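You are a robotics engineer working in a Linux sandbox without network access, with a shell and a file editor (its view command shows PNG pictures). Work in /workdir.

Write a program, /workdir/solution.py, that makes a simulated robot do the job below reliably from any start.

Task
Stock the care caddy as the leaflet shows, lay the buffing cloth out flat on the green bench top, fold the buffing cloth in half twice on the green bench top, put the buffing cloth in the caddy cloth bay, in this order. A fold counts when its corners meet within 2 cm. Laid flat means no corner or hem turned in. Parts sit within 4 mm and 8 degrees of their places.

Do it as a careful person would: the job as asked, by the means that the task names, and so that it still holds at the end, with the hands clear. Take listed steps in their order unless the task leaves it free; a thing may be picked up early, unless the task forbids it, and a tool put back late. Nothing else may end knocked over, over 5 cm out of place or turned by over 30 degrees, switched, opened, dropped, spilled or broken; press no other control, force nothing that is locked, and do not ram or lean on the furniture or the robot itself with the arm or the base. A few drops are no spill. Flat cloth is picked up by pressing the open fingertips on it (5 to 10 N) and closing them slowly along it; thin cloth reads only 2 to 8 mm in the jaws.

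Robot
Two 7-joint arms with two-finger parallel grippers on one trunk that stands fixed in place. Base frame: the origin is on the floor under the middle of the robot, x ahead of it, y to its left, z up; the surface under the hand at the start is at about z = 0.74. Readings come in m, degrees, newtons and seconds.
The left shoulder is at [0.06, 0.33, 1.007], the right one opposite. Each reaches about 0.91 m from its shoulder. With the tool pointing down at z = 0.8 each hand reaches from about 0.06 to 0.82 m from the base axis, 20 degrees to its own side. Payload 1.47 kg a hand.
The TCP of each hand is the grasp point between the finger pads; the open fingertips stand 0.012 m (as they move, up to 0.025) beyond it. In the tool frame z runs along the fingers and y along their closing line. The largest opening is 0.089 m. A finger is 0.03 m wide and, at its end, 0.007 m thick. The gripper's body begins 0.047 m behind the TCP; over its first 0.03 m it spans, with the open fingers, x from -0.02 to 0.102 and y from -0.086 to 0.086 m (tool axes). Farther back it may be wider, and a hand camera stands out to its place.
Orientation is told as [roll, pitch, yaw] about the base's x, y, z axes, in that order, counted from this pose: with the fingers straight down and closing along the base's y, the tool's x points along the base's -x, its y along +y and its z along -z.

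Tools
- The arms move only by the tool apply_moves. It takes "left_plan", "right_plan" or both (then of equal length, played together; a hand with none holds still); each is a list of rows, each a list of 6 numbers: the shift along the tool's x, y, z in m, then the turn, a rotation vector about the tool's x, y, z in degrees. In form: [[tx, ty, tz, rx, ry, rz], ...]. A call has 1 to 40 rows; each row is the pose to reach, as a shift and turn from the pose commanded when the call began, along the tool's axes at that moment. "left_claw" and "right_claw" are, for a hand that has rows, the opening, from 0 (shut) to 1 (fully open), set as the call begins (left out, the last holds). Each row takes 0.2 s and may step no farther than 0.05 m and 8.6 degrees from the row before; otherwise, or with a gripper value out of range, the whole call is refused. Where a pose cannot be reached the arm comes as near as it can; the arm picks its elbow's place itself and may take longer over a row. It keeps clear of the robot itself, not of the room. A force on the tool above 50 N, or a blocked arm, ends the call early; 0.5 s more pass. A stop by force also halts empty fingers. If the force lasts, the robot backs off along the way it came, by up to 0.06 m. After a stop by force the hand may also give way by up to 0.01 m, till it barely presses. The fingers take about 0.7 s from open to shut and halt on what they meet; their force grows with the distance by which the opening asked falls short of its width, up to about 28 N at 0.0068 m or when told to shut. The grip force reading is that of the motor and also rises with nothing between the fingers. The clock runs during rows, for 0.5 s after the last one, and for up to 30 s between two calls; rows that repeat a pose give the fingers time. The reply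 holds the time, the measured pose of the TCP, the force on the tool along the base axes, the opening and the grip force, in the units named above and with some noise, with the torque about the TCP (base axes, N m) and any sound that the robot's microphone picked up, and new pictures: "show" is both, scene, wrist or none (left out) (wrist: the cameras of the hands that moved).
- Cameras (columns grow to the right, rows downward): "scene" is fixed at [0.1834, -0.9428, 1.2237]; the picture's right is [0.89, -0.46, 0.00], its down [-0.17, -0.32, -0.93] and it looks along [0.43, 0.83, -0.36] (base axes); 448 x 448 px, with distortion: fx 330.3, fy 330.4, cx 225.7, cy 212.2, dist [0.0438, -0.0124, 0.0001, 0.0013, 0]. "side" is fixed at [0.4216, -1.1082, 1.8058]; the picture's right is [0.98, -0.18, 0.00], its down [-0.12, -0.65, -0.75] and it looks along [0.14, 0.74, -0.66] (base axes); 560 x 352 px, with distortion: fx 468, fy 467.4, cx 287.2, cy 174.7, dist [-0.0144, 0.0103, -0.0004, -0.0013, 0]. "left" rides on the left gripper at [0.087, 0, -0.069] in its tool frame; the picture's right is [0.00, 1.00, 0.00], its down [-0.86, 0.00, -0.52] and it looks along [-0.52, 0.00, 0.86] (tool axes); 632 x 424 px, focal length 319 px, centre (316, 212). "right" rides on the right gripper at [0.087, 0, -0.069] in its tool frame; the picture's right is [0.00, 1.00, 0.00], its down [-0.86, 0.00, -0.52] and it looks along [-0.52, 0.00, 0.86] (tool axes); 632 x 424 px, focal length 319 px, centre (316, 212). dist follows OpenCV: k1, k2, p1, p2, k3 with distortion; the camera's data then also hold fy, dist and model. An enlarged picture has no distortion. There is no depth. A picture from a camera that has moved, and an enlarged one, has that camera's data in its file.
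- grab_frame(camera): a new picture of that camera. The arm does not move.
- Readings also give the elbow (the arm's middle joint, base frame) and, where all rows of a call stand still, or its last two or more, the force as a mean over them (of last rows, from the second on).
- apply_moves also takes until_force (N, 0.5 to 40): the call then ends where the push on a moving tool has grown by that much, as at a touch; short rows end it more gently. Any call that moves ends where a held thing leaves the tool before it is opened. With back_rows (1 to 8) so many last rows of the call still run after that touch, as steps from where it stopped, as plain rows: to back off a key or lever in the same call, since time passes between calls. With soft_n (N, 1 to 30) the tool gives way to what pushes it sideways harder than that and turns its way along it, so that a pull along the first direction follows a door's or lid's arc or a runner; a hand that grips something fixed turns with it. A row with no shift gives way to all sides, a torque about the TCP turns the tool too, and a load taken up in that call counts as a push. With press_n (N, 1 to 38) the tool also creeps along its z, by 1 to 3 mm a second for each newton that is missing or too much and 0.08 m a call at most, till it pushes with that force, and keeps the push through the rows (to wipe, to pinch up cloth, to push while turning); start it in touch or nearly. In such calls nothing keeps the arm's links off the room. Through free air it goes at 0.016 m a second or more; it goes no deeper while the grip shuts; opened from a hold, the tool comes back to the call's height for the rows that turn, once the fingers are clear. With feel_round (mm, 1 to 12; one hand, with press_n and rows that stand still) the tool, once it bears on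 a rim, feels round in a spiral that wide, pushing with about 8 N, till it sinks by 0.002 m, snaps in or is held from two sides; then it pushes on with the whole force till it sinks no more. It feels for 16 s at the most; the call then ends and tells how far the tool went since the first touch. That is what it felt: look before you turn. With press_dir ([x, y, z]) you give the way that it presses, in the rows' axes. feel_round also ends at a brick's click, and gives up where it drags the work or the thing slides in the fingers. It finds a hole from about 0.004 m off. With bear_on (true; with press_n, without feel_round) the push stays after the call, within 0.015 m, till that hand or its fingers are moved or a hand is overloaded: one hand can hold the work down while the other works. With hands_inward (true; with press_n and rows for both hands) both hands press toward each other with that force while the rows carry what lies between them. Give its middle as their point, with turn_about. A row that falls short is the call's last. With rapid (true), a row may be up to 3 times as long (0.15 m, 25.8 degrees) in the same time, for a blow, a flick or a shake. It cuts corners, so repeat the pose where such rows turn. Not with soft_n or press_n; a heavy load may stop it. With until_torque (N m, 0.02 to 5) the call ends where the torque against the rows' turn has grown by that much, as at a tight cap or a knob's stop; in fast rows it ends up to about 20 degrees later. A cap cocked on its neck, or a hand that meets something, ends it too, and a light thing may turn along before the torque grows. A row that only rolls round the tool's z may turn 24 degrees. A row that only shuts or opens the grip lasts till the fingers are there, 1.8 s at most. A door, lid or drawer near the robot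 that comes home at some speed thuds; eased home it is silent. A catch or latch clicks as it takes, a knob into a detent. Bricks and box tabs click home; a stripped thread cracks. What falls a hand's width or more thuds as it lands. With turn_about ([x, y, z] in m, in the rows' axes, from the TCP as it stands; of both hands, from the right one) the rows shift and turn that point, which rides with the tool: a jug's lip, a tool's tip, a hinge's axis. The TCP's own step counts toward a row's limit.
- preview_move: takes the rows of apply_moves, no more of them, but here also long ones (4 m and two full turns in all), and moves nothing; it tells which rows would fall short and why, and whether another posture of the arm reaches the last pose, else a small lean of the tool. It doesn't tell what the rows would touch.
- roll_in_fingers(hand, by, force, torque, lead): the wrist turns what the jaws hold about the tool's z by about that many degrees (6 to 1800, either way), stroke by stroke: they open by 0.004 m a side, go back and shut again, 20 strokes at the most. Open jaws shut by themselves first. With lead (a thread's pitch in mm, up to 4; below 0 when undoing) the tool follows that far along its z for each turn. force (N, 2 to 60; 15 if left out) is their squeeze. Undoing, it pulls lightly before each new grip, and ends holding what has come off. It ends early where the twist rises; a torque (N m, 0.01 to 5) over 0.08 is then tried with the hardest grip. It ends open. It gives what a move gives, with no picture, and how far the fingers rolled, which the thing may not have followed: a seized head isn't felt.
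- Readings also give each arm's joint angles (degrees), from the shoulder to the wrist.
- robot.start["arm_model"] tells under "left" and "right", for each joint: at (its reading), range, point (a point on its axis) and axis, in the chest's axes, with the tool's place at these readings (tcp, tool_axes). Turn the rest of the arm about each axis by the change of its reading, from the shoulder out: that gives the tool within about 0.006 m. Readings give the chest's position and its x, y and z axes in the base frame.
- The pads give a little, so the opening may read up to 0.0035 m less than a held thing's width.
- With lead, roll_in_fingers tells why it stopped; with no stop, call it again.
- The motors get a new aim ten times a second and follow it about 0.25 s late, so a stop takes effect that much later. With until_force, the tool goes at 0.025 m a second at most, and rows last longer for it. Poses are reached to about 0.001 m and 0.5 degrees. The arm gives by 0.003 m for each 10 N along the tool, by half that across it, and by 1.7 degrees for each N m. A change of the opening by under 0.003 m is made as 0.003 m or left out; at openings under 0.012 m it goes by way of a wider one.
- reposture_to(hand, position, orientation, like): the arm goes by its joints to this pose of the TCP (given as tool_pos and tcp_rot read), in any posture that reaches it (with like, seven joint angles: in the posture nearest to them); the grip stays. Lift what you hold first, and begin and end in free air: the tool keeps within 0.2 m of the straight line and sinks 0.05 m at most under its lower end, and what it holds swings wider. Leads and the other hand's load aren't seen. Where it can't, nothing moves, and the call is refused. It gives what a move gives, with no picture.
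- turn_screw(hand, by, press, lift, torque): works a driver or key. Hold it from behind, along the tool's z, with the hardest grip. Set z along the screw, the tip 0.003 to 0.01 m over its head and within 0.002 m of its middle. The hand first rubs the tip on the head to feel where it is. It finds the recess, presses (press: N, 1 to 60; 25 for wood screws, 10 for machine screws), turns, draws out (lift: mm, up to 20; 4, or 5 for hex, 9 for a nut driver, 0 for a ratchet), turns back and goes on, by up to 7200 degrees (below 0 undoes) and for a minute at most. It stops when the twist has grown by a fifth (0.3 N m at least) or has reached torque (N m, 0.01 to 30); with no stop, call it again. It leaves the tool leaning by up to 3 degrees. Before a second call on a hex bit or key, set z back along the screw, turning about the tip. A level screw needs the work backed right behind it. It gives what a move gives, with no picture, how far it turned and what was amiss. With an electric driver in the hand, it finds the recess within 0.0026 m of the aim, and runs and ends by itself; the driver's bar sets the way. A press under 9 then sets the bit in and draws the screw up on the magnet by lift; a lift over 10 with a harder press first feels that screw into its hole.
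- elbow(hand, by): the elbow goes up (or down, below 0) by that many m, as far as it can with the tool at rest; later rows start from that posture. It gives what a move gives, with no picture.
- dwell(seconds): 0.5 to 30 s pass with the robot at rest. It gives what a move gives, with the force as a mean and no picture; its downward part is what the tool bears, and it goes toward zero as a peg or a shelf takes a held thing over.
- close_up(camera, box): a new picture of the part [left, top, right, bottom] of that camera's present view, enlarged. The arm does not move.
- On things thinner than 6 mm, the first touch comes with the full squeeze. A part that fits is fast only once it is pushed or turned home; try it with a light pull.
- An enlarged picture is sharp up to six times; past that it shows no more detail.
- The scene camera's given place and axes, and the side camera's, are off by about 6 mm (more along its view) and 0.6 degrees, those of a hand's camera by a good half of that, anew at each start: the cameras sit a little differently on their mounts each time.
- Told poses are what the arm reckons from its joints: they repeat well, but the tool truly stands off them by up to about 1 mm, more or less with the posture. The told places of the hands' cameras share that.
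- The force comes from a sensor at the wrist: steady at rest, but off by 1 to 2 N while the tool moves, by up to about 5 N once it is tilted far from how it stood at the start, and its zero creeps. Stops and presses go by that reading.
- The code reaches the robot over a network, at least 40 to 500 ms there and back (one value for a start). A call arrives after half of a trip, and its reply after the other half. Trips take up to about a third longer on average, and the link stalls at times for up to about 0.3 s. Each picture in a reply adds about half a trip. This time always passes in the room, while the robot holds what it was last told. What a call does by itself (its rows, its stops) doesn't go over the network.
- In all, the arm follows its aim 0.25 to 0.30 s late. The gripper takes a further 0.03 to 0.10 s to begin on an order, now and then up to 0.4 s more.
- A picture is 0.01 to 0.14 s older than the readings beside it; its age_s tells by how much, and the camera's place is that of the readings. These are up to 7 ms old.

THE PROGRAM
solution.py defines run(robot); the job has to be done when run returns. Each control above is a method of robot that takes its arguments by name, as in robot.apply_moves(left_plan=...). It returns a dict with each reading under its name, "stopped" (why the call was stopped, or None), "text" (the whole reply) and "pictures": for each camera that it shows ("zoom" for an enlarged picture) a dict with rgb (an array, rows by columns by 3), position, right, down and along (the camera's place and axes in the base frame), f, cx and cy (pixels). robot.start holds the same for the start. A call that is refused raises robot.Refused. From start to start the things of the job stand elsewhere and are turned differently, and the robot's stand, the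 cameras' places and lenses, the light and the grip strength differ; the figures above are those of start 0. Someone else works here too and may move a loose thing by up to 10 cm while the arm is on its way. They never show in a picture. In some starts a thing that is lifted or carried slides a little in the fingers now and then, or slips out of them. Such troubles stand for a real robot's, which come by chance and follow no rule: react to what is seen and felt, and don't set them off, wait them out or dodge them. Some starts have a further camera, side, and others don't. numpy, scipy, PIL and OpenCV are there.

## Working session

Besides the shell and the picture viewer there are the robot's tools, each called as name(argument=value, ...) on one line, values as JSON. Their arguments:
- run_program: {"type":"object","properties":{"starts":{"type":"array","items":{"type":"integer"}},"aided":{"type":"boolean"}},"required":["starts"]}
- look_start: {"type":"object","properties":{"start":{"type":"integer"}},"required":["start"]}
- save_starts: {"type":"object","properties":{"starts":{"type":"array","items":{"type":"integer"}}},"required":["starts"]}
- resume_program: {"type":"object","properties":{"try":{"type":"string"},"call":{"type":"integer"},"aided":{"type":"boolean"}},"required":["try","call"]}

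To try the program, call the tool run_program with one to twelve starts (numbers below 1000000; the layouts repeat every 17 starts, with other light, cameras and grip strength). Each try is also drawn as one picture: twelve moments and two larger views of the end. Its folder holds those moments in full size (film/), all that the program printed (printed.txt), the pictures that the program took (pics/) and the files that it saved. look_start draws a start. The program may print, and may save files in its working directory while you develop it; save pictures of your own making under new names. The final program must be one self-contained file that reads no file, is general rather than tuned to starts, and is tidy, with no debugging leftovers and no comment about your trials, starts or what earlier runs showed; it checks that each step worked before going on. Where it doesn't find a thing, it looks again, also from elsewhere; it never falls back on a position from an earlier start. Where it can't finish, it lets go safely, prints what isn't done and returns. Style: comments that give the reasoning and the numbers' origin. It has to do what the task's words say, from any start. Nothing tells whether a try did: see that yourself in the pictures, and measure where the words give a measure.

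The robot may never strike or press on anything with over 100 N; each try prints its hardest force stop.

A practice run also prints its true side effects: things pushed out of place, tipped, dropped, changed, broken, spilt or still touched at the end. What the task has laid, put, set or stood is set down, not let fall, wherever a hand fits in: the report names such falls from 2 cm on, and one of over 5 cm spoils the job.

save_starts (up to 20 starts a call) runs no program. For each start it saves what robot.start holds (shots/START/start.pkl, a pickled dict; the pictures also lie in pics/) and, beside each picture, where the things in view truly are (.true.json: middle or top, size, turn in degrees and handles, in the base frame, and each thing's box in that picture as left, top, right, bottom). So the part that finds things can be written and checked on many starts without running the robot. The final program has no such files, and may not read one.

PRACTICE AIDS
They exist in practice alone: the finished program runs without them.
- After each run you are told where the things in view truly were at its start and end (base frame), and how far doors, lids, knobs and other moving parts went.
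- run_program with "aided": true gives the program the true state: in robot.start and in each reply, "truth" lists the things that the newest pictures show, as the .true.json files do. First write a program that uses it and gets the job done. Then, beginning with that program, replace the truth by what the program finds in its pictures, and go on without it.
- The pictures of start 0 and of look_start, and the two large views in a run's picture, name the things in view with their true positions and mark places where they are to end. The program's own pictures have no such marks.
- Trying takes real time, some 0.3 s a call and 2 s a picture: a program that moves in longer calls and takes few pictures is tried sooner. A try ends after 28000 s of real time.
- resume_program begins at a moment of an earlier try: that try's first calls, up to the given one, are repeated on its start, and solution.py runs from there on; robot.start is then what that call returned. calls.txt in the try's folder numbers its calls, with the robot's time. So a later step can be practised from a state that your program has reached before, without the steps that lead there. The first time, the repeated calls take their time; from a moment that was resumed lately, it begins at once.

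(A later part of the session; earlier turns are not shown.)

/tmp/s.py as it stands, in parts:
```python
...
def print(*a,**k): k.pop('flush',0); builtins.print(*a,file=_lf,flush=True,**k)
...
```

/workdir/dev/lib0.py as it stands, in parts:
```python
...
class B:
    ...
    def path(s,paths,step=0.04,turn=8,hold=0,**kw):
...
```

```bash
cd /workdir; cat dev/h_run.py; cat dev/e_stock.py; tail -60 runs/123_start128/log.txt | head -80; cat runs/123_start128/printed.txt | head -60
```

```text
# ---------------------------------------------------------------------------
# The job
# ---------------------------------------------------------------------------
def run(robot):
    bench = Bench(robot)
    try:
        bench.look_round()
        Stocker(bench).stock()
        Cloth(bench).stow()
    except (Failed, robot.Refused) as trouble:
        print(f"Not done: {trouble}.")
    for hand in HANDS:
        bench.park(hand)


# ---------------------------------------------------------------------------
# Stocking the caddy. The right hand does it all: only it reaches the pockets.
# ---------------------------------------------------------------------------
class Grasp:
    """A way to hold a part: the hand turned by `yaw` about the part's axis and
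    tipped by `pitch` about its closing line, which leaves the pads flat on it.
    `pos` and `rot` are the hand's pose in the part's frame."""

    PLAY = 0.011        # the jaws come down this much wider than the part

    def __init__(self, part, yaw, pitch, low=False):
        shape = part.shape
        hold = max(shape.height - 0.06, 0.003) if low else part.hold       # 0.06 m is what the jaws take in
        self.part, self.yaw, self.pitch = part, yaw, pitch
        self.width = 2 * (shape.radius + np.abs(heading(yaw + 90)[:2]) @ shape.core)
        self.rot = attitude(yaw, pitch, yaw + 180)
        tip = tip_length(self.width)
        if part.upright():
            # The middle of what the pads touch lies on the part's axis, and no
            # corner of a fingertip (0.016 m from its middle) comes lower than `hold`.
            behind = min(0.02, (shape.height - hold) / 2)
            height = hold + behind * -self.rot[2, 2] + 0.016 * abs(self.rot[2, 0])
            self.pos = height * UP - (tip - behind) * self.rot[:, 2]
        else:
            # On a part that lies, the lower corner of the fingertips stops 2 mm
            # over what it lies on (a part's own x then points down).
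            rise = 0.002 + 0.016 * abs(self.rot[0, 0]) - shape.radius - shape.core[0]
            along = max(shape.height / 2, min(shape.height - 0.025, 0.05))      # room for the hand when it is stood up
            self.pos = np.array([-max(rise, -0.012), 0, along]) - tip * self.rot[:, 2]
        self.origin = None      # at the moment it was taken: a picture, the hand's pose and the part's
        self.home = None        # the hand's pose that puts the part down on a free place

    def hand_at(self, foot, axes):
        return foot + axes @ self.pos, axes @ self.rot

    def part_at(self, pos, rot):
        axes = rot @ self.rot.T
        return pos - axes @ self.pos, axes

    def correct(self, hand, part):
        """Take these poses of the hand and of the part for the grasp."""
        self.pos, self.rot = (hand[0] - part[0]) @ part[1], part[1].T @ hand[1]

    def points(self):
        """The part's surface in the tool's frame."""
        mesh = self.part.shape.mesh[:, ::4]
        mesh = np.concatenate([mesh] + [mesh[:-1] + s * np.diff(mesh, axis=0) for s in (0.25, 0.5, 0.75)])
        return (mesh.reshape(-1, 3) - self.pos) @ self.rot


class Stocker:
    ENOUGH = 0.012      # more clearance than this is no better

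    def __init__(self, bench):
        self.bench, self.rig = bench, bench.rig
        self.grasp = None       # while the jaws are shut on a part
        self.balks = 0          # how often in a row a part was not as it had seemed from afar

    def stock(self):
        """Fill the pockets in the leaflet's order. A part that slips, or that
        someone moves, is looked for and taken afresh."""
        for part in self.bench.parts:
            tries = 0
            while tries < 20 and not part.seated:
                try:
                    tries += 1
                    self.stow(part)
                except (Failed, self.rig.robot.Refused) as trouble:
                    print(f"With the {part.name}: {trouble}.")
                    self.put_back()
                    self.bench.stand_back()
                    part.pose, part.seated, tries = None, False, tries + 3
            if not part.seated:
                raise Failed(f"the {part.name} is not in its pocket")

    def stow(self, part):
        """One move that brings a part nearer to its pocket."""
        bench = self.bench
        if part.pose is None:
            bench.hunt(part)
        # It may have dropped into its pocket, or half way.
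        if part.over_pocket(bench.caddy) and self.check_seat(part, 2):
            return
        grasp = None if part.askew or part.over_pocket(bench.caddy) or self.balks > 2 else self.plan(part)
        if grasp is None:
            self.shift(part)
        elif not self.pick(grasp):
            self.balks += 1
        elif not (self.insert(grasp) if part.upright() else self.stand_up(grasp)):
            last = self.rig.pose("right")[0]
            self.put_back()
            bench.hunt(part, last)
        elif part.over_pocket(bench.caddy):
            self.check_seat(part, 1)

    # -- choosing how to hold and turn --------------------------------------------
    def choose(self, part, options, opening):
        """Of (key, hand pose) options, the key of the one that is clearest of
        the neighbours and, that given, the least turn away; None if none fits."""
        points, now, rated = hand_points(opening), self.rig.pose("right")[1], []
        for key, pose in options:
            room = min(self.bench.clearance(points, [pose], part), self.ENOUGH)
            rated.append((room - 0.0006 * np.linalg.norm(rotvec(now.T @ pose[1])), room, key, pose))
        for _, room, key, (pos, rot) in sorted(rated, key=lambda r: -r[0]):
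            if room > 0.0015 and self.rig.fits("right", [(pos, rot), (pos + 0.04 * UP, rot)]):
                return key
        return None

    def goal(self, grasp):
        """Where the part is to go, as a pose: into its pocket, turned in any way
        that fits; a fallen part is first stood on a free spot of the bench."""
        part, caddy = grasp.part, self.bench.caddy
        if part.upright():
            foot, axes = part.seat(caddy)
            poses = [(foot, axes @ turn(UP, a)) for a in np.radians(np.arange(0, 360, 10 if part.round else 180))]
        else:
            spots = self.bench.free_spots(part)
            poses = [(foot, turn(UP, a)) for foot in spots for a in np.radians(np.arange(0, 360, 20))]
        return self.choose(part, [(pose, grasp.hand_at(*pose)) for pose in poses], grasp.width + 0.007)

    def grasps(self, part, pitches, play=Grasp.PLAY, low=False):
        """One after another, the grasps that fit where the part is; those pitches are for one that lies."""
        if part.upright():
            yaws = range(0, 360, 10 if part.round else 90)
            choices = [[(yaw, pitch) for yaw in yaws for pitch in {size, -size}] for size in (0, 12, 24, 36)]
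        else:
            choices = [[(0, -size), (180, size)] for size in pitches]
        for choice in choices:
            grasps = [Grasp(part, *angles, low) for angles in choice]
            for width in sorted({round(g.width, 4) for g in grasps}):
                options = [(g, g.hand_at(*part.pose)) for g in grasps if round(g.width, 4) == width]
                for _ in range(2):
                    grasp = self.choose(part, options, width + play)
                    if grasp is None:
                        break
                    yield grasp
                    options = [option for option in options if option[0] is not grasp]

    def plan(self, part):
        """A grasp that fits both where the part is and where it is to go; or None. To stand
        a part up, the hand takes about half of the quarter turn before it, and half after."""
        return next((grasp for grasp in self.grasps(part, (55, 65, 45, 75)) if self.goal(grasp) is not None), None)

    def plan_shift(self, part):
        """A grasp, the opening for it, and the hand's pose that puts the part on a free spot, turned so that `plan` succeeds; or None."""
        (foot, axes), base = part.pose, at(part.block().centre, part.levels()[0])
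        grasps = [(grasp, grasp.width + play) for play in (0.026, 0.017, 0.008)
                  for grasp in itertools.islice(self.grasps(part, (90, 70, 110), play, low=True), 2)]
        for spot, angle in itertools.product(self.bench.free_spots(part), np.radians([0, 45, -45, 90, -90, 135, -135, 180])):
            part.pose = spot + turn(UP, angle) @ (foot - base), turn(UP, angle) @ axes
            goals = ((grasp, opening, grasp.hand_at(*part.pose)) for grasp, opening in grasps)
            found = next((goal for goal in goals if self.choose(part, [(goal, goal[2])], goal[1])), None)
            good, part.pose = found and self.plan(part), (foot, axes)
            if good:
                return found
        return None

    # -- picking ----------------------------------------------------------------
    def over(self, pose, height=HOVER):
        pose = at(pose[0], max(height, pose[0][2] + 0.03)), pose[1]
        return self.bench.leant("right", *pose) or pose

    def descend(self, grasp, opening):
        """Quickly to just over the part, then round it, slowly enough to stop
        at a touch. Gives the pose over it, and whether the hand was stopped."""
        rig, part = self.rig, grasp.part
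        pos, rot = grasp.hand_at(*part.pose)
        above = at(pos, part.levels()[1] + tip_length(opening) + 0.012), rot
        rig.play({"right": [self.over((pos, rot), rig.pose("right")[0][2]), above]})
        return above, rig.go("right", pos, rot, step=0.01, until_force=5)["stopped"]

    def shift(self, part):
        """Move a part that lies askew, or cannot be taken properly where it is, to a free spot of the bench."""
        bench, rig, self.balks = self.bench, self.rig, 0
        plan = self.plan_shift(part)
        if plan is None:
            return self.drag(part)
        grasp, opening, goal = plan
        print("     shift", part.key, grasp.yaw, grasp.pitch, opening, goal[0] * 1e3)
        bench.travel("right", self.over(grasp.hand_at(*part.pose)), grip=opening)
        if self.descend(grasp, opening)[1]:
            rig.go("right", rig.pose("right")[0] + 0.002 * UP)
        rig.grip("right", 0.0)
        self.grasp, grasp.home = grasp, goal
        self.put_back()
        bench.hunt(part, goal[0])

    def drag(self, part):
        """Where a wall or a neighbour leaves no room for a finger, the shut
        fingertips are pressed on the part and draw it into the open."""
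        bench, rig, (foot, axes), (low, high) = self.bench, self.rig, part.pose, part.levels()
        shadow = foot + part.shape.surface[0][::10] @ axes.T
        shadow[:, 2] = Caddy.TOP
        others = [other.block() for other in bench.parts if other is not part and other.pose is not None]
        if low < Caddy.TOP - 0.002:
            others.append(bench.caddy)

        def room(shift):
            """How far it would be from the others and the bench's edge; staying on its level counts for 0.02 m."""
            points = shadow + shift
            level = np.mean(bench.caddy.height(points) == bench.caddy.height(part.block().centre))
            return min([points[:, 0].min() - bench.front] + [other.distance(points).min() for other in others]) + 0.02 * level

        shift = max((0.035 * heading(a) for a in range(0, 360, 20)), key=lambda shift: room(shift / 2) + room(shift))
        top = at(part.block().centre - shift / 5, high)
        poses = [(top - tip_length(0.0) * rot[:, 2], rot) for lean in (0, 15) for toward in range(0, 360, 90 if lean else 360)
                 for rot in (attitude(yaw, lean, toward) for yaw in range(0, 360, 30))]
        poses = [pose for pose in poses if bench.clearance(hand_points(0.0), [(pose[0] + shift, pose[1])], part) > 0.003]
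        pose = self.choose(part, [(pose, pose) for pose in poses], 0.0)
        if pose is None or high - low > 0.04:
            raise Failed("the hand cannot get at it")
        print("     drag", part.key, shift * 1e3)
        bench.travel("right", self.over(pose), grip=0.0)
        rig.go("right", pose[0] + 0.025 * UP, pose[1])
        rig.go("right", pose[0] - 0.002 * UP, pose[1], step=0.005, until_force=3)
        rig.go("right", rig.pose("right")[0] + shift, step=0.005, press_n=3, anyway=True)
        self.release(0.0)
        bench.hunt(part)

    def pick(self, grasp):
        """Take the part. False if it is not where it was, or the way is not clear any more."""
        bench, rig, part = self.bench, self.rig, grasp.part
        opening, before = grasp.width + Grasp.PLAY, part.pose
        pos, rot = grasp.hand_at(*before)
        back = pos + (HOVER - pos[2]) / rot[2, 2] * rot[:, 2]       # from there a tipped hand has the part in sight too
        bench.travel("right", bench.leant("right", back, rot) or self.over((pos, rot)), grip=opening, hold=1)
        # After a balk it has only just been seen from elsewhere, and it is checked once more before the jaws shut.
        if part not in bench.note_parts(hand_view(rig, "right"), [p for p in bench.parts if not p.seated]) and not self.balks:
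            bench.hunt(part)
            return False
        if part.pose[1][:, 0] @ before[1][:, 0] < -0.7:      # the eraser looks alike from both ends
            part.pose = part.pose[0], turn(UP, np.pi) @ part.pose[1]
        pos, rot = grasp.hand_at(*part.pose)
        if (np.linalg.norm(part.pose[0] - before[0]) > 0.012 or np.abs(part.pose[1] - before[1]).max() > 0.3
                or bench.clearance(hand_points(opening), [(pos, rot)], part) < 0.0012):
            return False
        above, stopped = self.descend(grasp, opening)
        view = hand_view(rig, "right")
        pose, agreed = part.refine(view, view.free, part.pose, 0.005)
        self.debug0(locals())
        if not stopped and agreed > 0.3 and np.linalg.norm(pose[0] - part.pose[0]) < 0.003:
            rig.grip("right", 0.0)
            if abs(rig.opening("right") - grasp.width + 0.0015) < 0.004:
                self.note_grasp(grasp, (pose[0] + part.pose[0]) / 2)
                return True
            rig.grip("right", opening)
        rig.go("right", *above)
        return False

    def note_grasp(self, grasp, foot):
        """Record how the part sits in the jaws, which have drawn it to their middle."""
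        part, (pos, rot) = grasp.part, self.rig.pose("right")
        closing, axes = at(rot[:, 1], 0), part.pose[1]
        if not (part.round and part.upright()):
            axes = turn(UP, np.radians(bearing(closing) - bearing(axes @ grasp.rot[:, 1]))) @ axes
        foot = foot + closing * ((pos - foot) @ closing)
        # The pocket will be judged by the camera, so the middle is taken as that sees it.
        view = hand_view(self.rig, "right")
        shift = part.shape.fit(view, lambda v: (foot + v[0] * closing, axes), [0.0], view.free, prior=300)[0]
        part.pose = foot + np.clip(shift[0], -0.001, 0.001) * closing, axes
< truncated lines 278-284 >
...sp is brought up to date.
        The camera rides with the hand, so unless the part has slid or turned between
        the pads, its edges and print are on the same pixels as when it was taken."""
        rig, shape = self.rig, grasp.part.shape
        if abs(rig.opening("right") - grasp.width + 0.0015) > 0.004:
            return False
        first, (pos, rot), (foot, axes) = grasp.origin
        pivot = pos + (tip_length(grasp.width) - 0.012) * rot[:, 2]
        points, normals = foot + shape.surface[0] @ axes.T, shape.surface[1] @ axes.T
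        points = points[(((first.pos - points) * normals).sum(1) > 0)
                        & (first.sample(first.free, first.project(points)) > 0.99)]
        before, after = first.sample(first.edges(), first.project(points)), view.edges()
        before = unit(before - before.mean())

        def moved(values):
            tipped = turn(rot[:, 1], values[1])
            return tipped, pivot - tipped @ (pivot + values[0] * axes[:, 2])

        def score(rows):
            pixels = first.project(np.array([points @ r.T + p for r, p in map(moved, rows)], np.float32))
            seen = view.sample(after, pixels)
            seen -= seen.mean(1, keepdims=True)
            return seen @ before / np.maximum(np.linalg.norm(seen, axis=1), 1e-6)

        trials = level_grid((-0.003, -0.2), (0.016, 0.2), (0.001, 0.02), 0).reshape(-1, 3)[:, :2]
        values, match = climb(score, trials[np.argmax(score(trials))], (0.0005, 0.01))
        still = score(np.zeros((1, 2)))[0]
        self.debug(locals())
        if match < still + 0.1:
            values = np.zeros(2)
        # A plain part has few edges of its own, so a poor match counts against it only the first time.
        if match < (0.2 if grasp.part.doubted else 0.4) or values[0] > 0.014 or abs(values[1]) > 0.19:
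            grasp.part.doubted = True
            return False
        tipped, shift = moved(values)
        grasp.correct((pos, rot), (tipped @ foot + shift, tipped @ axes))
        return True

    # -- carrying and putting down ------------------------------------------------
    def carry(self, grasp, goal):
        """Take the part to that pose, as low as the other things allow: it falls less if it slips."""
        bench, rig = self.bench, self.rig
        start, end = rig.pose("right"), grasp.hand_at(*goal)
        points = np.vstack([hand_points(grasp.width, 0.016), grasp.points()])
        needed = min(0.8 * bench.clearance(points, [end], grasp.part), self.ENOUGH)
        for raised in np.arange(0.006, 0.15, 0.012):
            path = [bench.leant("right", at(start[0], max(start[0][2], end[0][2] + raised)), start[1]),
                    bench.leant("right", end[0] + raised * UP, end[1]), end]
            lifted = None if None in path else rig.way({"right": path[:1]}, lenient=True)[1]
            spins = lifted and rig.way({"right": path[1:]}, lifted, lenient=True)[0]
            print("     carry",round(raised,3),[p is None for p in path],spins) if spins is None else 0
            if spins is not None:
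                rows = rig.rows({"right": path[0]}, {"right": path[1:2]}, 0.008, 4.0, spins)["right"]
                if bench.clearance(points, rows, grasp.part) >= min(needed, 0.8 * bench.clearance(points, path[:1], grasp.part)):
                    return not (rig.go("right", *path[0], step=0.02)["stopped"]
                                or rig.play({"right": path[1:]}, step=0.03, hold=1)["stopped"])
        return False

    def insert(self, grasp):
        """Carry the part to its pocket and lower it in. False if it is still in the hand, or lost."""
        bench, rig, part = self.bench, self.rig, grasp.part
        goal = self.goal(grasp)
        if goal is None or not self.carry(grasp, (at(goal[0], Caddy.TOP + 0.016), goal[1])):
            print('     no carry',goal is None)
            return False
        # Pocket and part are seen by one camera from the same distance, so its errors and the arm's drop out.
        view = hand_view(rig, "right")
        if not self.holds(grasp, view):
            return False
        part.pose = grasp.part_at(*rig.pose("right"))
        if not bench.recheck_caddy(view):
            return False
        seat, axes = part.seat(bench.caddy)[0], goal[1]
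        if not part.round:
            axes = bench.caddy.axes() @ turn(UP, np.pi * (axes[:, 0] @ bench.caddy.axes()[:, 0] < 0))
        # The hand wanders by about 0.5 mm, so a part that catches on the rim gets a second
        # try at the same place, and then at places round it, as far apart as the pocket's play.
        misses = [np.zeros(3)] * 2 + [0.0015 * heading(a) for a in (0, 180, 60, 240, 120, 300)]
        for miss in misses + [0.003 * heading(a) for a in range(0, 360, 45)]:
            above, down = (grasp.hand_at(at(seat + miss, z), axes) for z in (Caddy.TOP + 0.003, seat[2] - 0.003))
            rig.play({"right": [(at(rig.pose("right")[0], max(above[0][2], rig.pose("right")[0][2])), above[1]),
                                above]}, step=0.02)
            rig.go("right", *down, step=0.005, until_force=5)
            self.debug2(locals())
            if rig.opening("right") < grasp.width - 0.006:
                return False
            # On the rim the rounded foot sinks by 4 mm at most.
            if grasp.part_at(*rig.pose("right"))[0][2] < Caddy.TOP - 0.008:
                self.release(grasp.width + 0.007)
                part.pose = seat, axes
                return True
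        return False

    def stand_up(self, grasp):
        """Turn a fallen part upright in the air and stand it on the bench."""
        rig, part = self.rig, grasp.part
        goal = self.goal(grasp)
        if goal is None:
            return False
        end, high = grasp.hand_at(*goal), self.bench.top(part) + part.shape.height / 2 + 0.04
        for pose in (self.over(rig.pose("right"), high), self.over(end, high), (end[0] + 0.02 * UP, end[1])):
            if not rig.prepare({"right": [pose]}) or rig.play({"right": [pose]}, step=0.025)["stopped"]:
                return False
        rig.go("right", end[0] - 0.005 * UP, end[1], step=0.005, until_force=4)
        self.release(grasp.width + 0.014)
        part.pose = goal
        return True

    def release(self, opening):
        """Open, and draw the hand straight up off the part."""
        self.rig.grip("right", opening)
        (pos, rot), self.grasp = self.rig.pose("right"), None
        self.rig.insist({"right": [(pos + 0.04 * UP, rot), self.over((pos, rot), HOVER + 0.015)]}, hold=1)

    def put_back(self):
        """Set whatever is still in the jaws down on a free place. It may hang
        far lower than it was taken, so the hand feels its way down."""
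        rig, grasp = self.rig, self.grasp
        if grasp is None:
            return
        (pos, rot), home = rig.pose("right"), grasp.home
        if np.linalg.norm((pos - home[0])[:2]) > 0.005 and rig.opening("right") > 0.005:
            high = max(self.bench.top(grasp.part) + grasp.part.shape.height * grasp.part.upright(), pos[2]) + 0.045
            for path in ([self.over((pos, rot), high)], [self.over(home, high)], [(home[0] + 0.04 * UP, home[1])]):
                if rig.opening("right") > 0.005:
                    rig.insist({"right": path}, step=0.025)
        if rig.opening("right") > 0.005:
            rig.insist({"right": [(home[0] - 0.008 * UP, home[1])]}, step=0.01, until_force=4)
        grasp.part.pose = None
        self.release(max(rig.opening("right"), grasp.width) + Grasp.PLAY)

    def check_seat(self, part, proofs):
        """Whether the part stands in its pocket, as seen from so many sides; if not, find where it is."""
        bench, rig = self.bench, self.rig
        for yaw in (None, 200, 100, 290)[proofs - 1:]:
            part.pose, part.seated = part.seat(bench.caddy), True
            if yaw is not None:
                bench.travel("right", self.over((part.pose[0], attitude(yaw)), HOVER + 0.015), grip=0.05, hold=1)
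            view = hand_view(rig, "right")
            bench.recheck_caddy(view)
            proofs -= bench.shows_seated(view, part)
            if not proofs:
                return True
        part.seated = False
        bench.hunt(part)
        return False
#412 t=1110 stretched l[314, 274, 1020] yaw202 ln10 sw-58 F[0.2, -2.6, -0.7] w3.4 r[323, 31, 1016] yaw315 ln0 sw1 F[0.2, 0.8, -0.2] w2.7
#414 t=1114 laid l[533, 274, 756] yaw202 ln0 sw-39 F[-0.2, -3.3, -0.6] w3.4
#421 t=1124 LOOK folds=None open=0.30 whole=False bay=0 neat=0 sides [93, 170, 298, 175] stray 32 mid [535, 169] truth [[491, -36, 763], [497, 74, 743], [609, 253, 743], [505, 204, 741]] 0.42 0.776 apart 
#421 t=1124 drawn r[533, 29, 756] yaw315 ln0 sw1 F[-0.5, -0.8, 0.1] w2.7 [8, 168, 88] [75, 221, 47] [14, 263, -89] [1, 236, -97]
#422 t=1127 laid r[533, 29, 756] yaw315 ln0 sw1 F[-0.2, -1.0, -0.2] w2.7
#429 t=1137 LOOK folds=None open=0.46 whole=True bay=0 neat=0 sides [259, 91, 328, 208] stray 29 mid [544, 123] truth [[517, -35, 768], [513, 70, 742], [606, 260, 743], [507, 200, 741]] 0.46 0.774 apart 
#432 t=1146 trail [617, 286, 742] [0, 108, 2]
#440 t=1163 shut l[596, 256, 744] yaw323 ln0 sw-17 F[0.4, -0.7, 2.0] w7.6
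#441 t=1170 trailed l[451, 330, 754] yaw170 ln0 sw-4 F[0.0, -0.7, -0.1] w4.2
#445 t=1176 LOOK folds=None open=0.27 whole=False bay=0 neat=0 sides [90, 166, 266, 148] stray 29 mid [445, 211] truth [[464, 86, 745], [472, 126, 759], [448, 330, 756], [389, 144, 755]] 0.3 0.774 apart 
#445 t=1176 drawn l[451, 330, 755] yaw170 ln0 sw-4 F[0.1, -0.6, -0.4] w4.2 [920, 244, 241] [1, 203, 190] [1, 192, 185] [0, 184, 175]
#445 t=1176 join [463, 86, 742] [920]
#455 t=1206 shut r[475, 122, 743] yaw138 ln0 sw-1 F[0.1, -0.8, 2.7] w2.7
#457 t=1212 stretched l[312, 271, 1020] yaw168 ln10 sw-54 F[0.0, -2.6, -0.6] w4.2 r[322, 30, 1017] yaw135 ln0 sw1 F[0.2, 0.6, -0.1] w2.7
#459 t=1219 laid l[534, 265, 757] yaw167 ln0 sw-35 F[0.0, -1.1, -0.1] w4.2
#466 t=1228 LOOK folds=None open=0.46 whole=False bay=0 neat=0 sides [114, 217, 326, 232] stray 57 mid [500, 176] truth [[538, 15, 741], [529, 34, 769], [582, 257, 751], [424, 199, 741]] 0.49 0.777 apart 
#466 t=1228 drawn r[532, 30, 756] yaw135 ln0 sw1 F[-0.3, -1.1, 0.3] w2.7 [54, 210, 153] [55, 251, 127] [0, 261, -69] [0, 241, -89]
#466 t=1228 join [379, 173, 742] [54]
#473 t=1251 shut l[409, 188, 743] yaw317 ln0 sw-57 F[-0.7, -0.2, 2.7] w2.3
#475 t=1256 stretched l[323, 250, 1019] yaw270 ln10 sw-52 F[0.1, -1.9, -0.9] w2.3 r[324, 29, 1018] yaw123 ln0 sw1 F[0.0, 0.1, 0.2] w2.7
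#477 t=1262 laid l[573, 242, 757] yaw270 ln0 sw-36 F[-0.1, -0.3, -0.6] w2.3 r[573, 30, 757] yaw123 ln0 sw1 F[0.1, -0.7, 0.3] w2.7
#487 t=1278 LOOK folds=None open=0.40 whole=True bay=0 neat=0 sides [144, 191, 170, 311] stray 26 mid [536, 157] truth [[569, 6, 755], [598, 25, 741], [578, 172, 743], [556, 289, 746]] 0.4 0.782 apart 
#488 t=1285 trail [585, 296, 742] [0, 547, 2]
#494 t=1303 shut l[566, 264, 743] yaw328 ln0 sw-71 F[-0.3, 0.6, 2.6] w1.9
#495 t=1310 trailed l[452, 330, 755] yaw170 ln1 sw-32 F[-0.2, -0.5, -0.5] w1.9
#498 t=1314 LOOK folds=None open=0.37 whole=False bay=0 neat=0 sides [182, 181, 206, 253] stray 51 mid [388, 182] truth [[481, 122, 741], [334, 115, 741], [460, 145, 743], [472, 331, 748]] 0.36 0.781 apart 
#498 t=1314 drawn l[453, 330, 755] yaw170 ln0 sw-32 F[-0.4, -0.2, -0.5] w1.9 [380, 309, 282] [859, 208, 203]
#498 t=1314 join [300, 60, 742] [380]
#505 t=1331 shut r[327, 83, 745] yaw285 ln0 sw-8 F[-0.2, -1.1, 2.8] w3.4
#507 t=1338 stretched l[323, 338, 1017] yaw200 ln0 sw-58 F[0.1, -1.8, -0.8] w1.9 r[323, 23, 1016] yaw315 ln0 sw5 F[0.0, 0.8, 0.1] w3.4
#509 t=1344 laid l[533, 334, 755] yaw200 ln0 sw-42 F[-0.1, -1.6, -0.4] w1.9
#516 t=1355 LOOK folds=None open=0.47 whole=False bay=0 neat=0 sides [325, 232, 174, 131] stray 31 mid [479, 173] truth [[471, 102, 741], [527, 28, 744], [331, 131, 741], [536, 330, 755]] 0.54 0.784 apart 
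#516 t=1355 drawn r[533, 21, 756] yaw315 ln0 sw-11 F[-0.1, -1.0, 0.3] w3.4 [144, 228, 201] [912, 310, -4]
#516 t=1355 join [332, 129, 742] [144]
#525 t=1382 shut l[368, 139, 742] yaw286 ln0 sw-57 F[-0.8, 0.0, 2.7] w0.0
#527 t=1391 shut l[369, 139, 742] yaw286 ln0 sw-57 F[-1.0, 0.4, 6.8] w2.3
#529 t=1398 stretched l[319, 253, 1017] yaw225 ln10 sw-44 F[-0.1, -2.4, -0.8] w2.3 r[323, 31, 1016] yaw219 ln0 sw-0 F[0.0, 0.8, -0.1] w3.4
#532 t=1405 laid l[574, 253, 757] yaw225 ln0 sw-49 F[-0.2, -2.1, -0.3] w2.7 r[573, 30, 757] yaw219 ln0 sw4 F[0.2, 1.4, 0.6] w3.4
#543 t=1420 LOOK folds=None open=0.54 whole=False bay=0 neat=0 sides [208, 229, 164, 282] stray 17 mid [576, 144] truth [[509, 23, 753], [621, 67, 752], [646, 270, 743], [446, 231, 741]] 0.54 0.772 apart 
#545 t=1434 trail [446, 232, 742] [0, 944, 2]
#551 t=1448 shut l[481, 213, 742] yaw63 ln0 sw-28 F[0.1, 0.1, 2.6] w2.3
#552 t=1454 trailed l[452, 330, 755] yaw170 ln0 sw-51 F[0.0, -0.6, -0.6] w2.3
#555 t=1459 LOOK folds=None open=0.57 whole=False bay=0 neat=0 sides [270, 163, 255, 225] stray 36 mid [420, 189] truth [[547, 108, 752], [389, 56, 769], [372, 135, 753], [453, 310, 750]] 0.58 0.775 apart 
#555 t=1459 drawn l[453, 330, 755] yaw170 ln0 sw-51 F[-0.1, -0.2, -0.5] w2.3 [23, 282, 267] [672, 241, 212] [0, 252, 252] [0, 261, 214]
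#555 t=1459 join [340, 72, 742] [23]
#565 t=1482 shut r[361, 95, 742] yaw291 ln0 sw-3 F[-0.1, -0.9, 2.6] w2.7
#567 t=1490 stretched l[323, 348, 1017] yaw194 ln0 sw-51 F[-0.1, -1.9, -0.7] w2.3 r[323, 31, 1017] yaw315 ln0 sw2 F[-0.1, 0.3, 0.3] w2.3
#569 t=1497 laid l[533, 344, 757] yaw194 ln0 sw-32 F[-0.2, -1.5, -0.5] w2.3
#577 t=1508 LOOK folds=None open=0.38 whole=False bay=0 neat=0 sides [115, 206, 368, 162] stray 56 mid [502, 189] truth [[402, 184, 741], [582, -6, 748], [435, 172, 752], [543, 299, 753]] 0.44 0.767 apart 
#577 t=1508 drawn r[534, 29, 755] yaw315 ln0 sw-4 F[-0.1, -1.1, 0.4] w2.3 [258, 195, 139] [25, 293, 38] [1, 299, -38] [2, 282, -49]
#577 t=1508 join [394, 165, 742] [258]
#584 t=1526 shut l[434, 176, 748] yaw316 ln10 sw-57 F[0.5, -0.4, 3.4] w4.2
#590 t=1536 LOOK folds=None open=0.38 whole=False bay=0 neat=0 sides [172, 96, 236, 399] stray 85 mid [496, 181] truth [[409, 185, 741], [582, -5, 750], [434, 168, 754], [529, 295, 753]] 0.43 0.764 apart 
#590 t=1536 drawn r[534, 29, 753] yaw315 ln0 sw-4 F[-0.2, -1.3, 0.1] w2.3 [69, 199, 140] [16, 288, 52] [3, 295, -25] [0, 278, -32]
#590 t=1536 join [394, 171, 742] [69]
#596 t=1552 shut l[433, 175, 746] yaw314 ln10 sw-54 F[-0.7, -0.1, 2.4] w4.6
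#607 t=1569 stretched l[323, 230, 1021] yaw272 ln15 sw-36 F[0.2, -1.4, -1.1] w4.6 r[324, 30, 1018] yaw306 ln0 sw1 F[-0.4, 0.4, 0.3] w2.3
#613 t=1582 laid l[563, 227, 759] yaw270 ln10 sw-56 F[-0.2, -0.8, -0.3] w4.6 r[563, 30, 758] yaw306 ln0 sw2 F[-0.5, 0.1, 1.2] w2.7
#622 t=1597 LOOK folds=None open=0.38 whole=True bay=0 neat=0 sides [137, 338, 252, 93] stray 28 mid [560, 165] truth [[592, 244, 744], [631, -20, 750], [613, 223, 749], [463, 221, 741]] 0.38 0.768 apart 
rt 2120 1604.8 ['polish', 'oil', 'paste', 'strings', 'eraser', 'brush']
```

View /workdir/runs/123_start128/film.png

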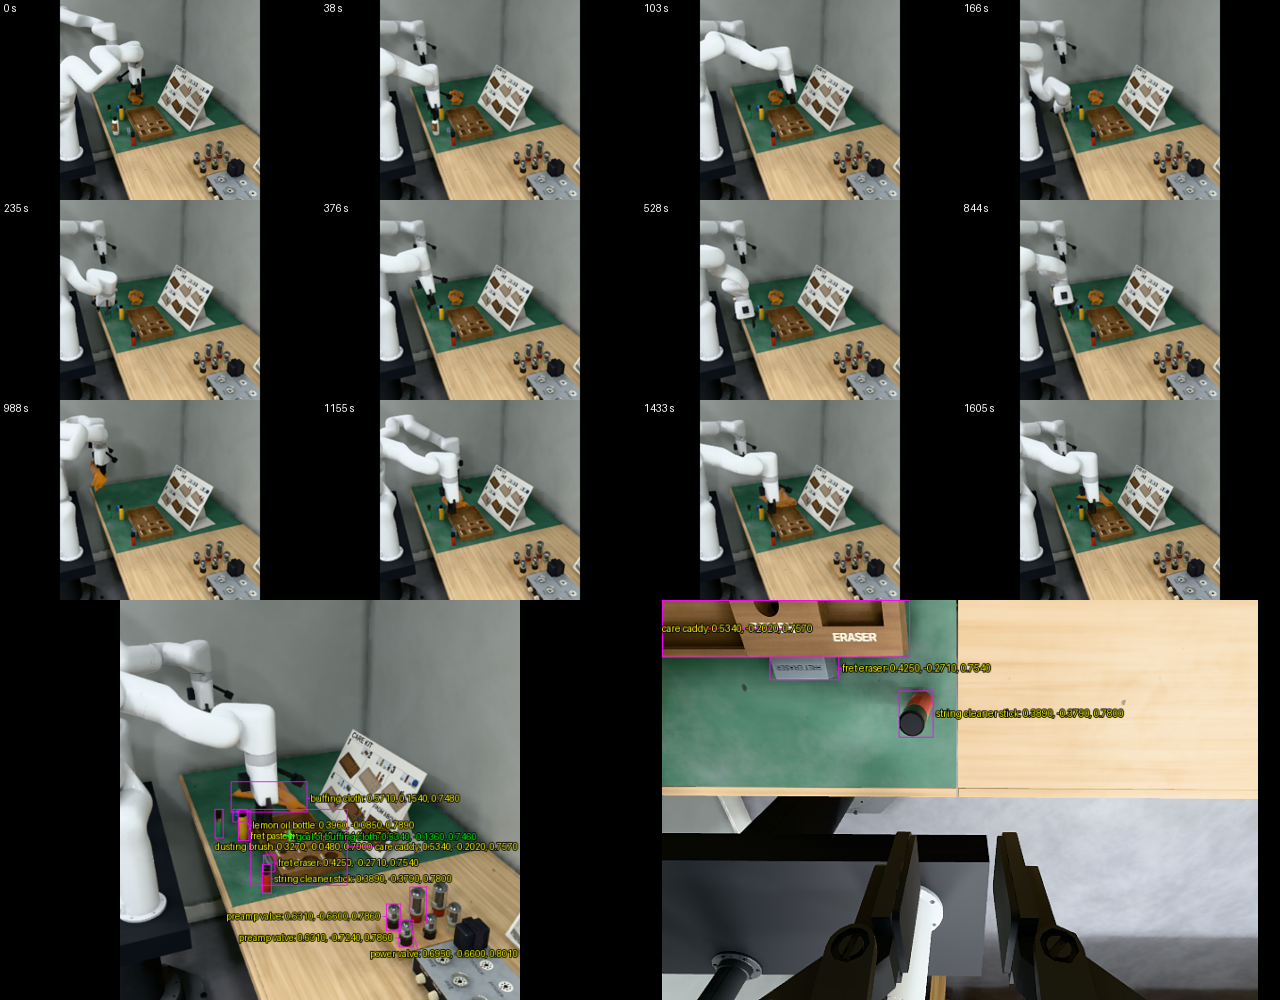

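```bash
cd /workdir; head -30 runs/123_start128/log.txt | cut -c1-220; sed -n 1,50p runs/123_start128/calls.txt | cut -c1-200; ls runs/123_start128/pics | head -40
```

```text
   WIDE 2 left [ 23.  -7.  -4. 108.  -0.  79. -11.] [-45. -13.  57. 107.  11.  81. -21.] [0.4805, 0.1868, 1.0706]
   WIDE 3 left [-41. -12.  54. 107.  10.  80. -20.] [ 117.   25. -112.  106.   23.   84.  -30.] [0.4805, 0.1868, 1.0706]
   WIDE 4 right [ 82. -15. -58. 122. -14.  67. -30.] [ 19.  -8.  -0. 122.  -0.  66. -41.] [0.4691, -0.1906, 0.9852]
cad [ 532.2 -201.8   -0.3] 0.04 [] 0.2900000000000008 0.4730000000000001
#18 polish up=True yaw180 p0 sure=0.70 low [ 0.2 -0.1  0. ] 0.77 
   ! 28 heard: thud, thud
#66 polish up=False yaw180 p55 sure=0.58 low [-3.7 11.   2.6] 0.12 
#74 polish up=False yaw180 p55 sure=0.58 low [-1.4  1.6  1. ] 0.08 
     shift polish 180 70 0.046 [340.1 110.  770.1]
#115 polish up=False yaw180 p55 sure=0.44 low [-4.7  7.1  3.3] 0.21 
#123 polish up=False yaw180 p55 sure=0.44 low [-3.9  7.   2.7] 0.27 
     shift polish 180 70 0.064 [339.8 110.  770.1]
#164 polish up=False yaw180 p55 sure=0.45 low [-4.8  5.7  3.4] 0.19 
#171 polish up=False yaw180 p55 sure=0.45 low [-3.1  5.3  2.2] 0.18 
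     shift polish 180 70 0.064 [339.8 110.  770.1]
   WIDE 191 right [ -3. -12.  -0. 126.   1.  58.  -4.] [ 62. -25. -58. 125. -24.  62.  16.] [0.5041, -0.3538, 1.0009]
     shift polish 180 70 0.064 [ 345.9 -187.5  770.1]
#243 polish up=False yaw180 p55 sure=0.46 low [-4.3  1.7  3. ] 0.09 
#251 polish up=False yaw180 p55 sure=0.46 low [ 3.  11.6 -2.1] 0.08 
     shift polish 180 70 0.055 [340.1 110.  770.1]
     shift polish 180 70 0.064 [ 345.9 -187.5  770.1]
     shift polish 180 70 0.064 [ 345.9 -187.5  770.1]
Traceback (most recent call last):
  File "solution.py", line 3007, in run
    Stocker(b).stock()
    ~~~~~~~~~~~~~~~~^^
  File "solution.py", line 1492, in stock
    raise Failed(f"the {part.name} is not in its pocket")
<run_path>.Failed: the guitar polish bottle is not in its pocket

1 5.2 s apply_moves
2 7.5 s reposture_to
3 11.8 s reposture_to
4 14.1 s reposture_to
5 16.1 s apply_moves
6 18.6 s apply_moves
7 18.9 s grab_frame
8 22.9 s apply_moves
9 23.2 s grab_frame
10 27.3 s apply_moves
11 27.6 s grab_frame
12 32.2 s apply_moves
13 32.6 s grab_frame
14 36.1 s apply_moves
15 36.4 s grab_frame
16 38.0 s apply_moves
17 41.7 s apply_moves
18 42.0 s grab_frame
19 43.9 s apply_moves
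20 44.2 s grab_frame
21 45.9 s apply_moves
22 49.2 s apply_moves
23 49.5 s grab_frame
24 51.7 s apply_moves
25 54.9 s apply_moves
26 56.9 s apply_moves
27 59.5 s apply_moves
28 60.9 s apply_moves
29 62.8 s apply_moves
30 65.5 s apply_moves
31 65.8 s grab_frame
32 73.8 s reposture_to
33 76.6 s apply_moves
34 76.9 s grab_frame
35 85.4 s reposture_to
36 86.6 s reposture_to
37 89.6 s apply_moves
38 89.9 s grab_frame
39 97.2 s apply_moves
40 97.4 s grab_frame
41 103.2 s reposture_to
42 106.3 s apply_moves
43 106.6 s grab_frame
44 112.3 s apply_moves
45 112.6 s grab_frame
46 117.3 s apply_moves
47 117.6 s grab_frame
48 122.9 s reposture_to
49 125.3 s apply_moves
50 125.6 s grab_frame
000_left.json
000_left.png
000_right.json
000_right.png
000_scene.json
000_scene.png
000_side.json
000_side.png
010_right.json
010_right.png
012_right.json
012_right.png
015_right.json
015_right.png
017_right.json
017_right.png
020_right.json
020_right.png
024_right.json
024_right.png
027_right.json
027_right.png
031_right.json
031_right.png
041_right.json
041_right.png
045_right.json
045_right.png
050_right.json
050_right.png
053_right.json
053_right.png
057_right.json
057_right.png
060_right.json
060_right.png
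062_right.json
062_right.png
066_right.json
066_right.png
```

```bash
cd /workdir; ls runs/123_start128/pics/*.png | wc -l; python3 - <<'E'
from PIL import Image, ImageDraw
import glob,os
fs=sorted(glob.glob('runs/123_start128/pics/*_right.png'))
fs=[f for f in fs if 17<=int(os.path.basename(f)[:3])<=130]
print([os.path.basename(f)[:3] for f in fs])
fs=fs[:30]
W,H=316,212
im=Image.new('RGB',(W*5,H*6))
for i,f in enumerate(fs):
    a=Image.open(f).convert('RGB').resize((W,H)); ImageDraw.Draw(a).text((3,3),os.path.basename(f)[:3],fill=(255,0,0))
    im.paste(a,((i%5)*W,(i//5)*H))
im.save('v/a.png')
E
cat dev/d_bench.py
```

```text
144
['017', '020', '024', '027', '031', '041', '045', '050', '053', '057', '060', '062', '066', '073', '076', '080', '082', '086', '092', '095', '107', '110', '112', '115', '117', '120', '122', '126']


# ---------------------------------------------------------------------------
# What is known of the room, and getting about in it
# ---------------------------------------------------------------------------
HOVER = 0.90        # TCP height at which the fingertips clear the tallest bottle by 0.02 m


class Bench:
    """Looks round, keeps track of the things, and takes the hands from place to place."""

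    def __init__(self, robot):
        self.rig = Rig(robot)
        self.steps = leaflet_steps()
        self.parts = sum(self.steps, [])
        self.caddy = self.leaflet = self.front = self.heap = None
        self.views = [hand_view(self.rig, hand, robot.start) for hand in HANDS]
        self.map_room()

    # -- the room ---------------------------------------------------------------
    def map_room(self):
        """The bench's edges, the leaflet and the caddy, from the pictures so far."""
        front, left = green_edges(self.views)
        self.front = self.front if front is None else front
        if left is not None:
            self.rig.wall_y = left - 0.012      # the edge is good to that much
        self.leaflet = Leaflet.find(self.views)
        self.rig.obstacles = [] if self.leaflet is None else Leaflet.blocks(self.leaflet)
        self.caddy = self.caddy or Caddy.find(self.views)

    def get_ready(self):
        """The hands start with joint 7 near its end, where the elbows would swing out. The left elbow has
        to pass the upright to get to its place; with the hand high and well out, that swings it least."""
        rig = self.rig
        rig.play({"left": [(at((0.48, rig.pose("left")[0][1]), 1.07), attitude(150))],
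                  "right": [(rig.pose("right")[0], attitude(-120))]})
        for hand in HANDS:
            rig.swing_elbow(hand)

    def look_round(self):
        """Get the arms ready, find the caddy and measure the cameras' mounts on it."""
        rig = self.rig
        self.get_ready()
        if rig.wall_y is None:
            self.views.append(self.look_from("left", [(rig.pose("left")[0], attitude(90))]))
            self.map_room()
        self.park("left")
        for spot in ((0.55, -0.15), (0.55, 0.1), (0.5, -0.4)):
            if self.caddy is None:
                self.views.append(self.overview("right", spot, 0.42))
                self.map_room()
        if self.caddy is None:
            raise Failed("the caddy is not to be seen")
        self.calibrate()
        self.views.append(self.overview("right", self.caddy.point((-0.10, 0.06), BENCH), 0.42))
        self.map_room()
        for part in self.parts:
            best = 0.0
            for view in self.views[::-1]:
                pose, value = part.find(view, self.mask(view, part), self.floor()) if best < 0.6 else (None, 0)
                if pose is not None and value > best:
                    part.pose, best = pose, value

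    def calibrate(self):
        """Pockets leave 1 mm of play and the camera's place is told to 3.5 mm only.
        Seen from three sides, the caddy's edges give both its pose and that error."""
        centre = self.caddy.point((0, -0.08), HOVER + 0.01)
        azimuth = bearing(centre - self.rig.chain["right"].shoulder)
        views = [self.look_from("right", [self.leant("right", centre - back * heading(yaw), attitude(yaw))
                                          for back in (0.0, 0.03, -0.03, 0.06)])
                 for yaw in azimuth + np.array([290, 180, 70])]
        self.caddy = Caddy.find(views, self.caddy.pose[:2])
        if self.caddy is None:
            raise Failed("the caddy is not to be seen")
        self.caddy.fit(views)
        self.rig.mount["right"] = self.caddy.fit(views, mount=np.zeros(6))
        self.views[HANDS.index("right")].seat(self.rig.mount["right"])
        self.views += views

    # -- getting about ----------------------------------------------------------
    def leant(self, hand, pos, rot):
        """The pose, with the fingers leant outward (or, close by, inward) as
        far as the arm's reach needs; or None."""
        outward = at(pos - self.rig.chain[hand].shoulder, 0)
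        for lean in np.radians([0, 10, 20, 30]) * np.sign(np.linalg.norm(outward) - 0.45):
            pose = pos, turn(np.cross(unit(outward), UP), lean) @ rot
            if self.rig.fits(hand, [pose]):
                return pose
        return None

    def travel(self, hand, pose, **options):
        """Go to a pose above the things on the bench; if the straight way is barred,
        by way of a point where the arm and the wrist are in the middle of their ranges."""
        rig, shoulder = self.rig, self.rig.chain[hand].shoulder
        pos, rot = rig.pose(hand)
        # Toward the middle of its reach an arm always has more room.
        ease = unit(at(pos - shoulder, 0)) * np.sign(0.5 - np.linalg.norm((pos - shoulder)[:2]))
        if pos[2] < HOVER - 0.05:
            rig.insist({hand: [self.leant(hand, at(pos, HOVER), rot) or (at(pos, HOVER), rot)]},
                       {hand: [(at(pos + 0.08 * ease, HOVER), rot)]})

        def via(end, height):
            azimuth = bearing(end[0] - shoulder)
            point = at(shoulder + 0.42 * heading(azimuth), max(end[0][2], height))
            point[1] = min(point[1], (rig.wall_y or 1) - 0.2)
            return point, attitude(azimuth + 180)

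        for _ in range(3):
            usual = rig.swing_elbow(hand, tolerance=25 if hand == "right" else 60)
            start = rig.pose(hand)
            paths = [[pose]] + [[via(end, height) for end in ends] + [pose]
                                for height in (0.98, 1.12) for ends in ([pose], [start], [start, pose])]
            path = next((path for path in paths if usual and rig.prepare({hand: path})), None)
            if path is not None or not rig.fits(hand, [pose]):
                break
            # It is boxed in at the edge of its range.
            print("   BOXED", hand)
            middle = via(start, 1.1)[0], attitude(bearing(-start[1][:, 0]))
            rig.insist({hand: [between(start, middle, 0.5, 0)[:2]]}, {hand: [(start[0] + 0.08 * ease, start[1])]},
                       step=0.015, degrees=4)
        reply = rig.play({hand: path or [pose]}, **options)
        if reply["stopped"] or np.linalg.norm(rig.pose(hand)[0] - pose[0]) > 0.01:
            raise Failed(f"the {hand} hand did not get to {np.round(pose[0], 3)}")

    def park(self, hand):
        """Out of the other hand's way and sight."""
        y = min(0.48, (self.rig.wall_y or 0.45) - 0.11) if hand == "left" else -0.42
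        pos = np.array([0.38, y, 1.0])
        if np.linalg.norm(self.rig.pose(hand)[0] - pos) > 0.02:
            self.travel(hand, (pos, attitude(180)), grip=0.03)
            self.rig.swing_elbow(hand, tolerance=30)

    def stand_back(self):
        """Park both hands. Either may be in the other's way at first."""
        for hand in ("right", "left") * 2:
            with contextlib.suppress(Failed, self.rig.robot.Refused):
                self.park(hand)

    def look_from(self, hand, poses):
        """A picture from the first of these poses that the arm can take."""
        for pose in poses:
            if pose is not None and self.rig.fits(hand, [pose]):
                self.travel(hand, pose, hold=1)
                return hand_view(self.rig, hand)
        raise Failed(f"the {hand} hand cannot get its camera there")

    def overview(self, hand, spot, height, yaws=(180, 150, 210, 120, 240), lean=18):
        """A picture from `height` above the bench, nearly straight down on the spot."""
        poses = []
        for back in (0.0, 0.05, 0.1, 0.15):
            for yaw in yaws:
                rot = attitude(yaw, lean, yaw + 180)
                eye = at(spot, BENCH + height) - (back, 0, 0)
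                poses.append((eye - rot @ CAMERA_AT, rot))
        return self.look_from(hand, poses)

    # -- the things -------------------------------------------------------------
    def floor(self, near=None, radius=0.0):
        """Points 4 mm apart where a loose part can be: on the bench, on the caddy or in its bay."""
        points = level_grid(*REACHED, 0.004, BENCH).reshape(-1, 3)
        if near is not None:
            points = points[np.linalg.norm(points[:, :2] - near[:2], axis=1) < radius]
        # The bench goes on 0.02 m in front of its green top.
        keep = ((points[:, 0] > (self.front or 0) - 0.015) & (points[:, 1] < (self.rig.wall_y or 1))
                & (np.abs(points[:, 1] - self.caddy.pose[1] - 0.1) < 0.5))
        for block in self.rig.obstacles:
            keep &= block.distance(points) > 0.006
        points[:, 2] = self.caddy.height(points)
        return points[keep]

    def mask(self, view, but=None):
        """The picture without the leaflet, and without the parts that stand in front of `but`."""
        def away(part):
            return np.inf if part is None or part.pose is None else np.linalg.norm((part.pose[0] - view.pos)[:2])

        bodies = [block.points() for block in self.rig.obstacles]
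        if but is not None and but.shape.main == "grey" and self.front is not None:
            # The room's floor, seen past the bench's front, is grey too.
            bodies.append(level_grid((self.front - 0.62, -1), (self.front, 1), 0.04, BENCH).reshape(-1, 3))
        for part in self.parts:
            if away(part) < away(but):
                bodies += part.shape.bodies(*part.pose)
        return view.without(bodies, margin=2)

    def note_parts(self, view, parts, fallen=False):
        """Update these parts' poses from a picture; gives those that it shows."""
        shown = []
        for part in parts:
            mask, found = self.mask(view, part), (None, 0)
            if part.pose is not None:
                middle = part.block().centre
                found = part.find(view, mask, self.floor(middle, 0.012), not part.upright())
            if found[0] is None:
                found = max((part.find(view, mask, self.floor(), f) for f in {False, fallen}), key=lambda r: r[1])
            if found[0] is not None:
                part.pose, part.sure, part.askew = *found, False
                shown.append(part)
        return shown

    def hunt(self, part, last=None):
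        """Look for a part, standing or fallen, from one place after another."""
        last = last if part.pose is None else part.pose[0]
        part.pose, guesses = None, []
        spots = [self.caddy.point(xy, BENCH) for xy in ((-0.15, -0.08), (-0.1, 0.25), (0.05, -0.15))]
        for yaws in ((180, 150, 210), (100, 120, 80), (270, 250, 290)):
            for spot in ([] if last is None else [last + 0.09 * heading(yaws[0] + 180)]) + spots:
                try:
                    view = self.overview("right", spot, 0.34, yaws, lean=8)
                except Failed:
                    continue
                self.note_parts(view, [p for p in self.parts if p is not part and not p.seated])
                if self.note_parts(view, [part], fallen=True):
                    return self.look_closer(part)
                guesses += [part.find(view, self.mask(view, part), self.floor(), fallen, 0.12) for fallen in (False, True)]
        # Leaning on something, it fits no stance well; but it shows best in the same place from several sides.
        guesses = [(value, pose, part.shape.block(*pose).centre) for pose, value in guesses if pose is not None]
        support = [value + sum(v for v, _, other in guesses if np.linalg.norm((other - centre)[:2]) < 0.025) for value, _, centre in guesses]
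        if max(support, default=0) < 0.9:
            raise Failed(f"the {part.name} is not to be seen")
        part.pose, part.askew = guesses[np.argmax(support)][1], True

    def look_closer(self, part):
        """From above, a part that stands may look much like one that lies, and one on the caddy like one
        beside it. A close picture from another side settles that."""
        middle = part.block().centre
        with contextlib.suppress(Failed):
            view = self.look_from("right", [self.leant("right", at(middle, HOVER + 0.015), attitude(yaw)) for yaw in (230, 130, 180)])
            pose, _ = max((part.find(view, self.mask(view, part), self.floor(middle, 0.05), fallen) for fallen in (False, True)),
                          key=lambda found: found[1])
            part.pose = part.pose if pose is None else pose

    def top(self, but):
        """The height of the highest thing other than that part."""
        return max([Caddy.TOP] + [part.levels()[1] for part in self.parts if part is not but and part.pose is not None])

    def clearance(self, points, poses, but=None):
        """The least distance of these points, taken to each of the poses, from the
        other things. The caddy and the bench count 0.01 m more: nothing there tips over."""
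        points = np.vstack([pos + points @ rot.T for pos, rot in poses])
        blocks = self.rig.obstacles + [p.block() for p in self.parts if p is not but and p.pose is not None]
        firm = min(self.caddy.distance(points).min(), points[:, 2].min() - BENCH)
        return min([block.distance(points).min() for block in blocks] + [firm + 0.01 * (firm > 0.001)])

    def free_spots(self, part):
        """A few places on the green top, near the part, that are well clear of everything else."""
        points = level_grid((self.front + 0.05, self.caddy.pose[1] - 0.2),
                            (self.caddy.pose[0] + 0.05, self.caddy.pose[1] + 0.35), 0.02, BENCH).reshape(-1, 3)
        blocks = self.rig.obstacles + [p.block() for p in self.parts if p is not part and p.pose is not None]
        room = np.min([block.distance(points) for block in blocks + [self.caddy]], 0)
        merit = np.minimum(room, 0.07) - 0.1 * np.linalg.norm(points - part.pose[0], axis=1)
        spots = []
        for point in points[np.argsort(-merit)]:
            if len(spots) < 4 and all(np.linalg.norm(point - spot) > 0.05 for spot in spots):
                spots.append(point)
        return spots

    def recheck_caddy(self, view):
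        """Fit the caddy's pose afresh to a close picture. False, with the caddy
        found anew, if it is not where it was."""
        filled, mask = [p.key for p in self.parts if p.seated], self.mask(view)
        fresh = Caddy(self.caddy.pose)
        fresh.fit([view], [mask], filled)
        if fresh.misfit > 0.6:
            fresh = Caddy.find([view], self.caddy.pose[:2]) or fresh
            fresh.fit([view], [mask], filled)
        moved = np.linalg.norm((fresh.pose - self.caddy.pose) * (1, 1, 0.1))
        self.misfit = fresh.misfit
        if fresh.misfit < 0.6:
            self.caddy = fresh
            for part in self.parts:
                part.pose = part.seat(fresh) if part.seated else part.pose
        return moved < 0.004 or fresh.misfit > 0.6

    def check_caddy(self):
        """Look whether someone has moved the caddy; if so, look again where it is now."""
        self.park("left")
        for _ in range(3):
            if self.recheck_caddy(self.overview("right", self.caddy.point((0, 0), BENCH), 0.38)):
                return

    def shows_seated(self, view, part):
        """Whether the part's edges above the rim are where they are when it stands in its pocket."""
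        seat, mask = part.seat(self.caddy), self.mask(view, part)
        pose, agreed = part.refine(view, mask, seat, 0.004, part.depth + 0.001)
        likeness = part.shape.likeness(view, pose[0][None], pose[1], mask, part.depth + 0.001)[0]
        print('     seat',part.key,(pose[0]-seat[0])*1e3,round(agreed,2),round(likeness,2))
        return agreed > 0.4 and likeness > 0.2 and np.linalg.norm(pose[0] - seat[0]) < 0.0025
```

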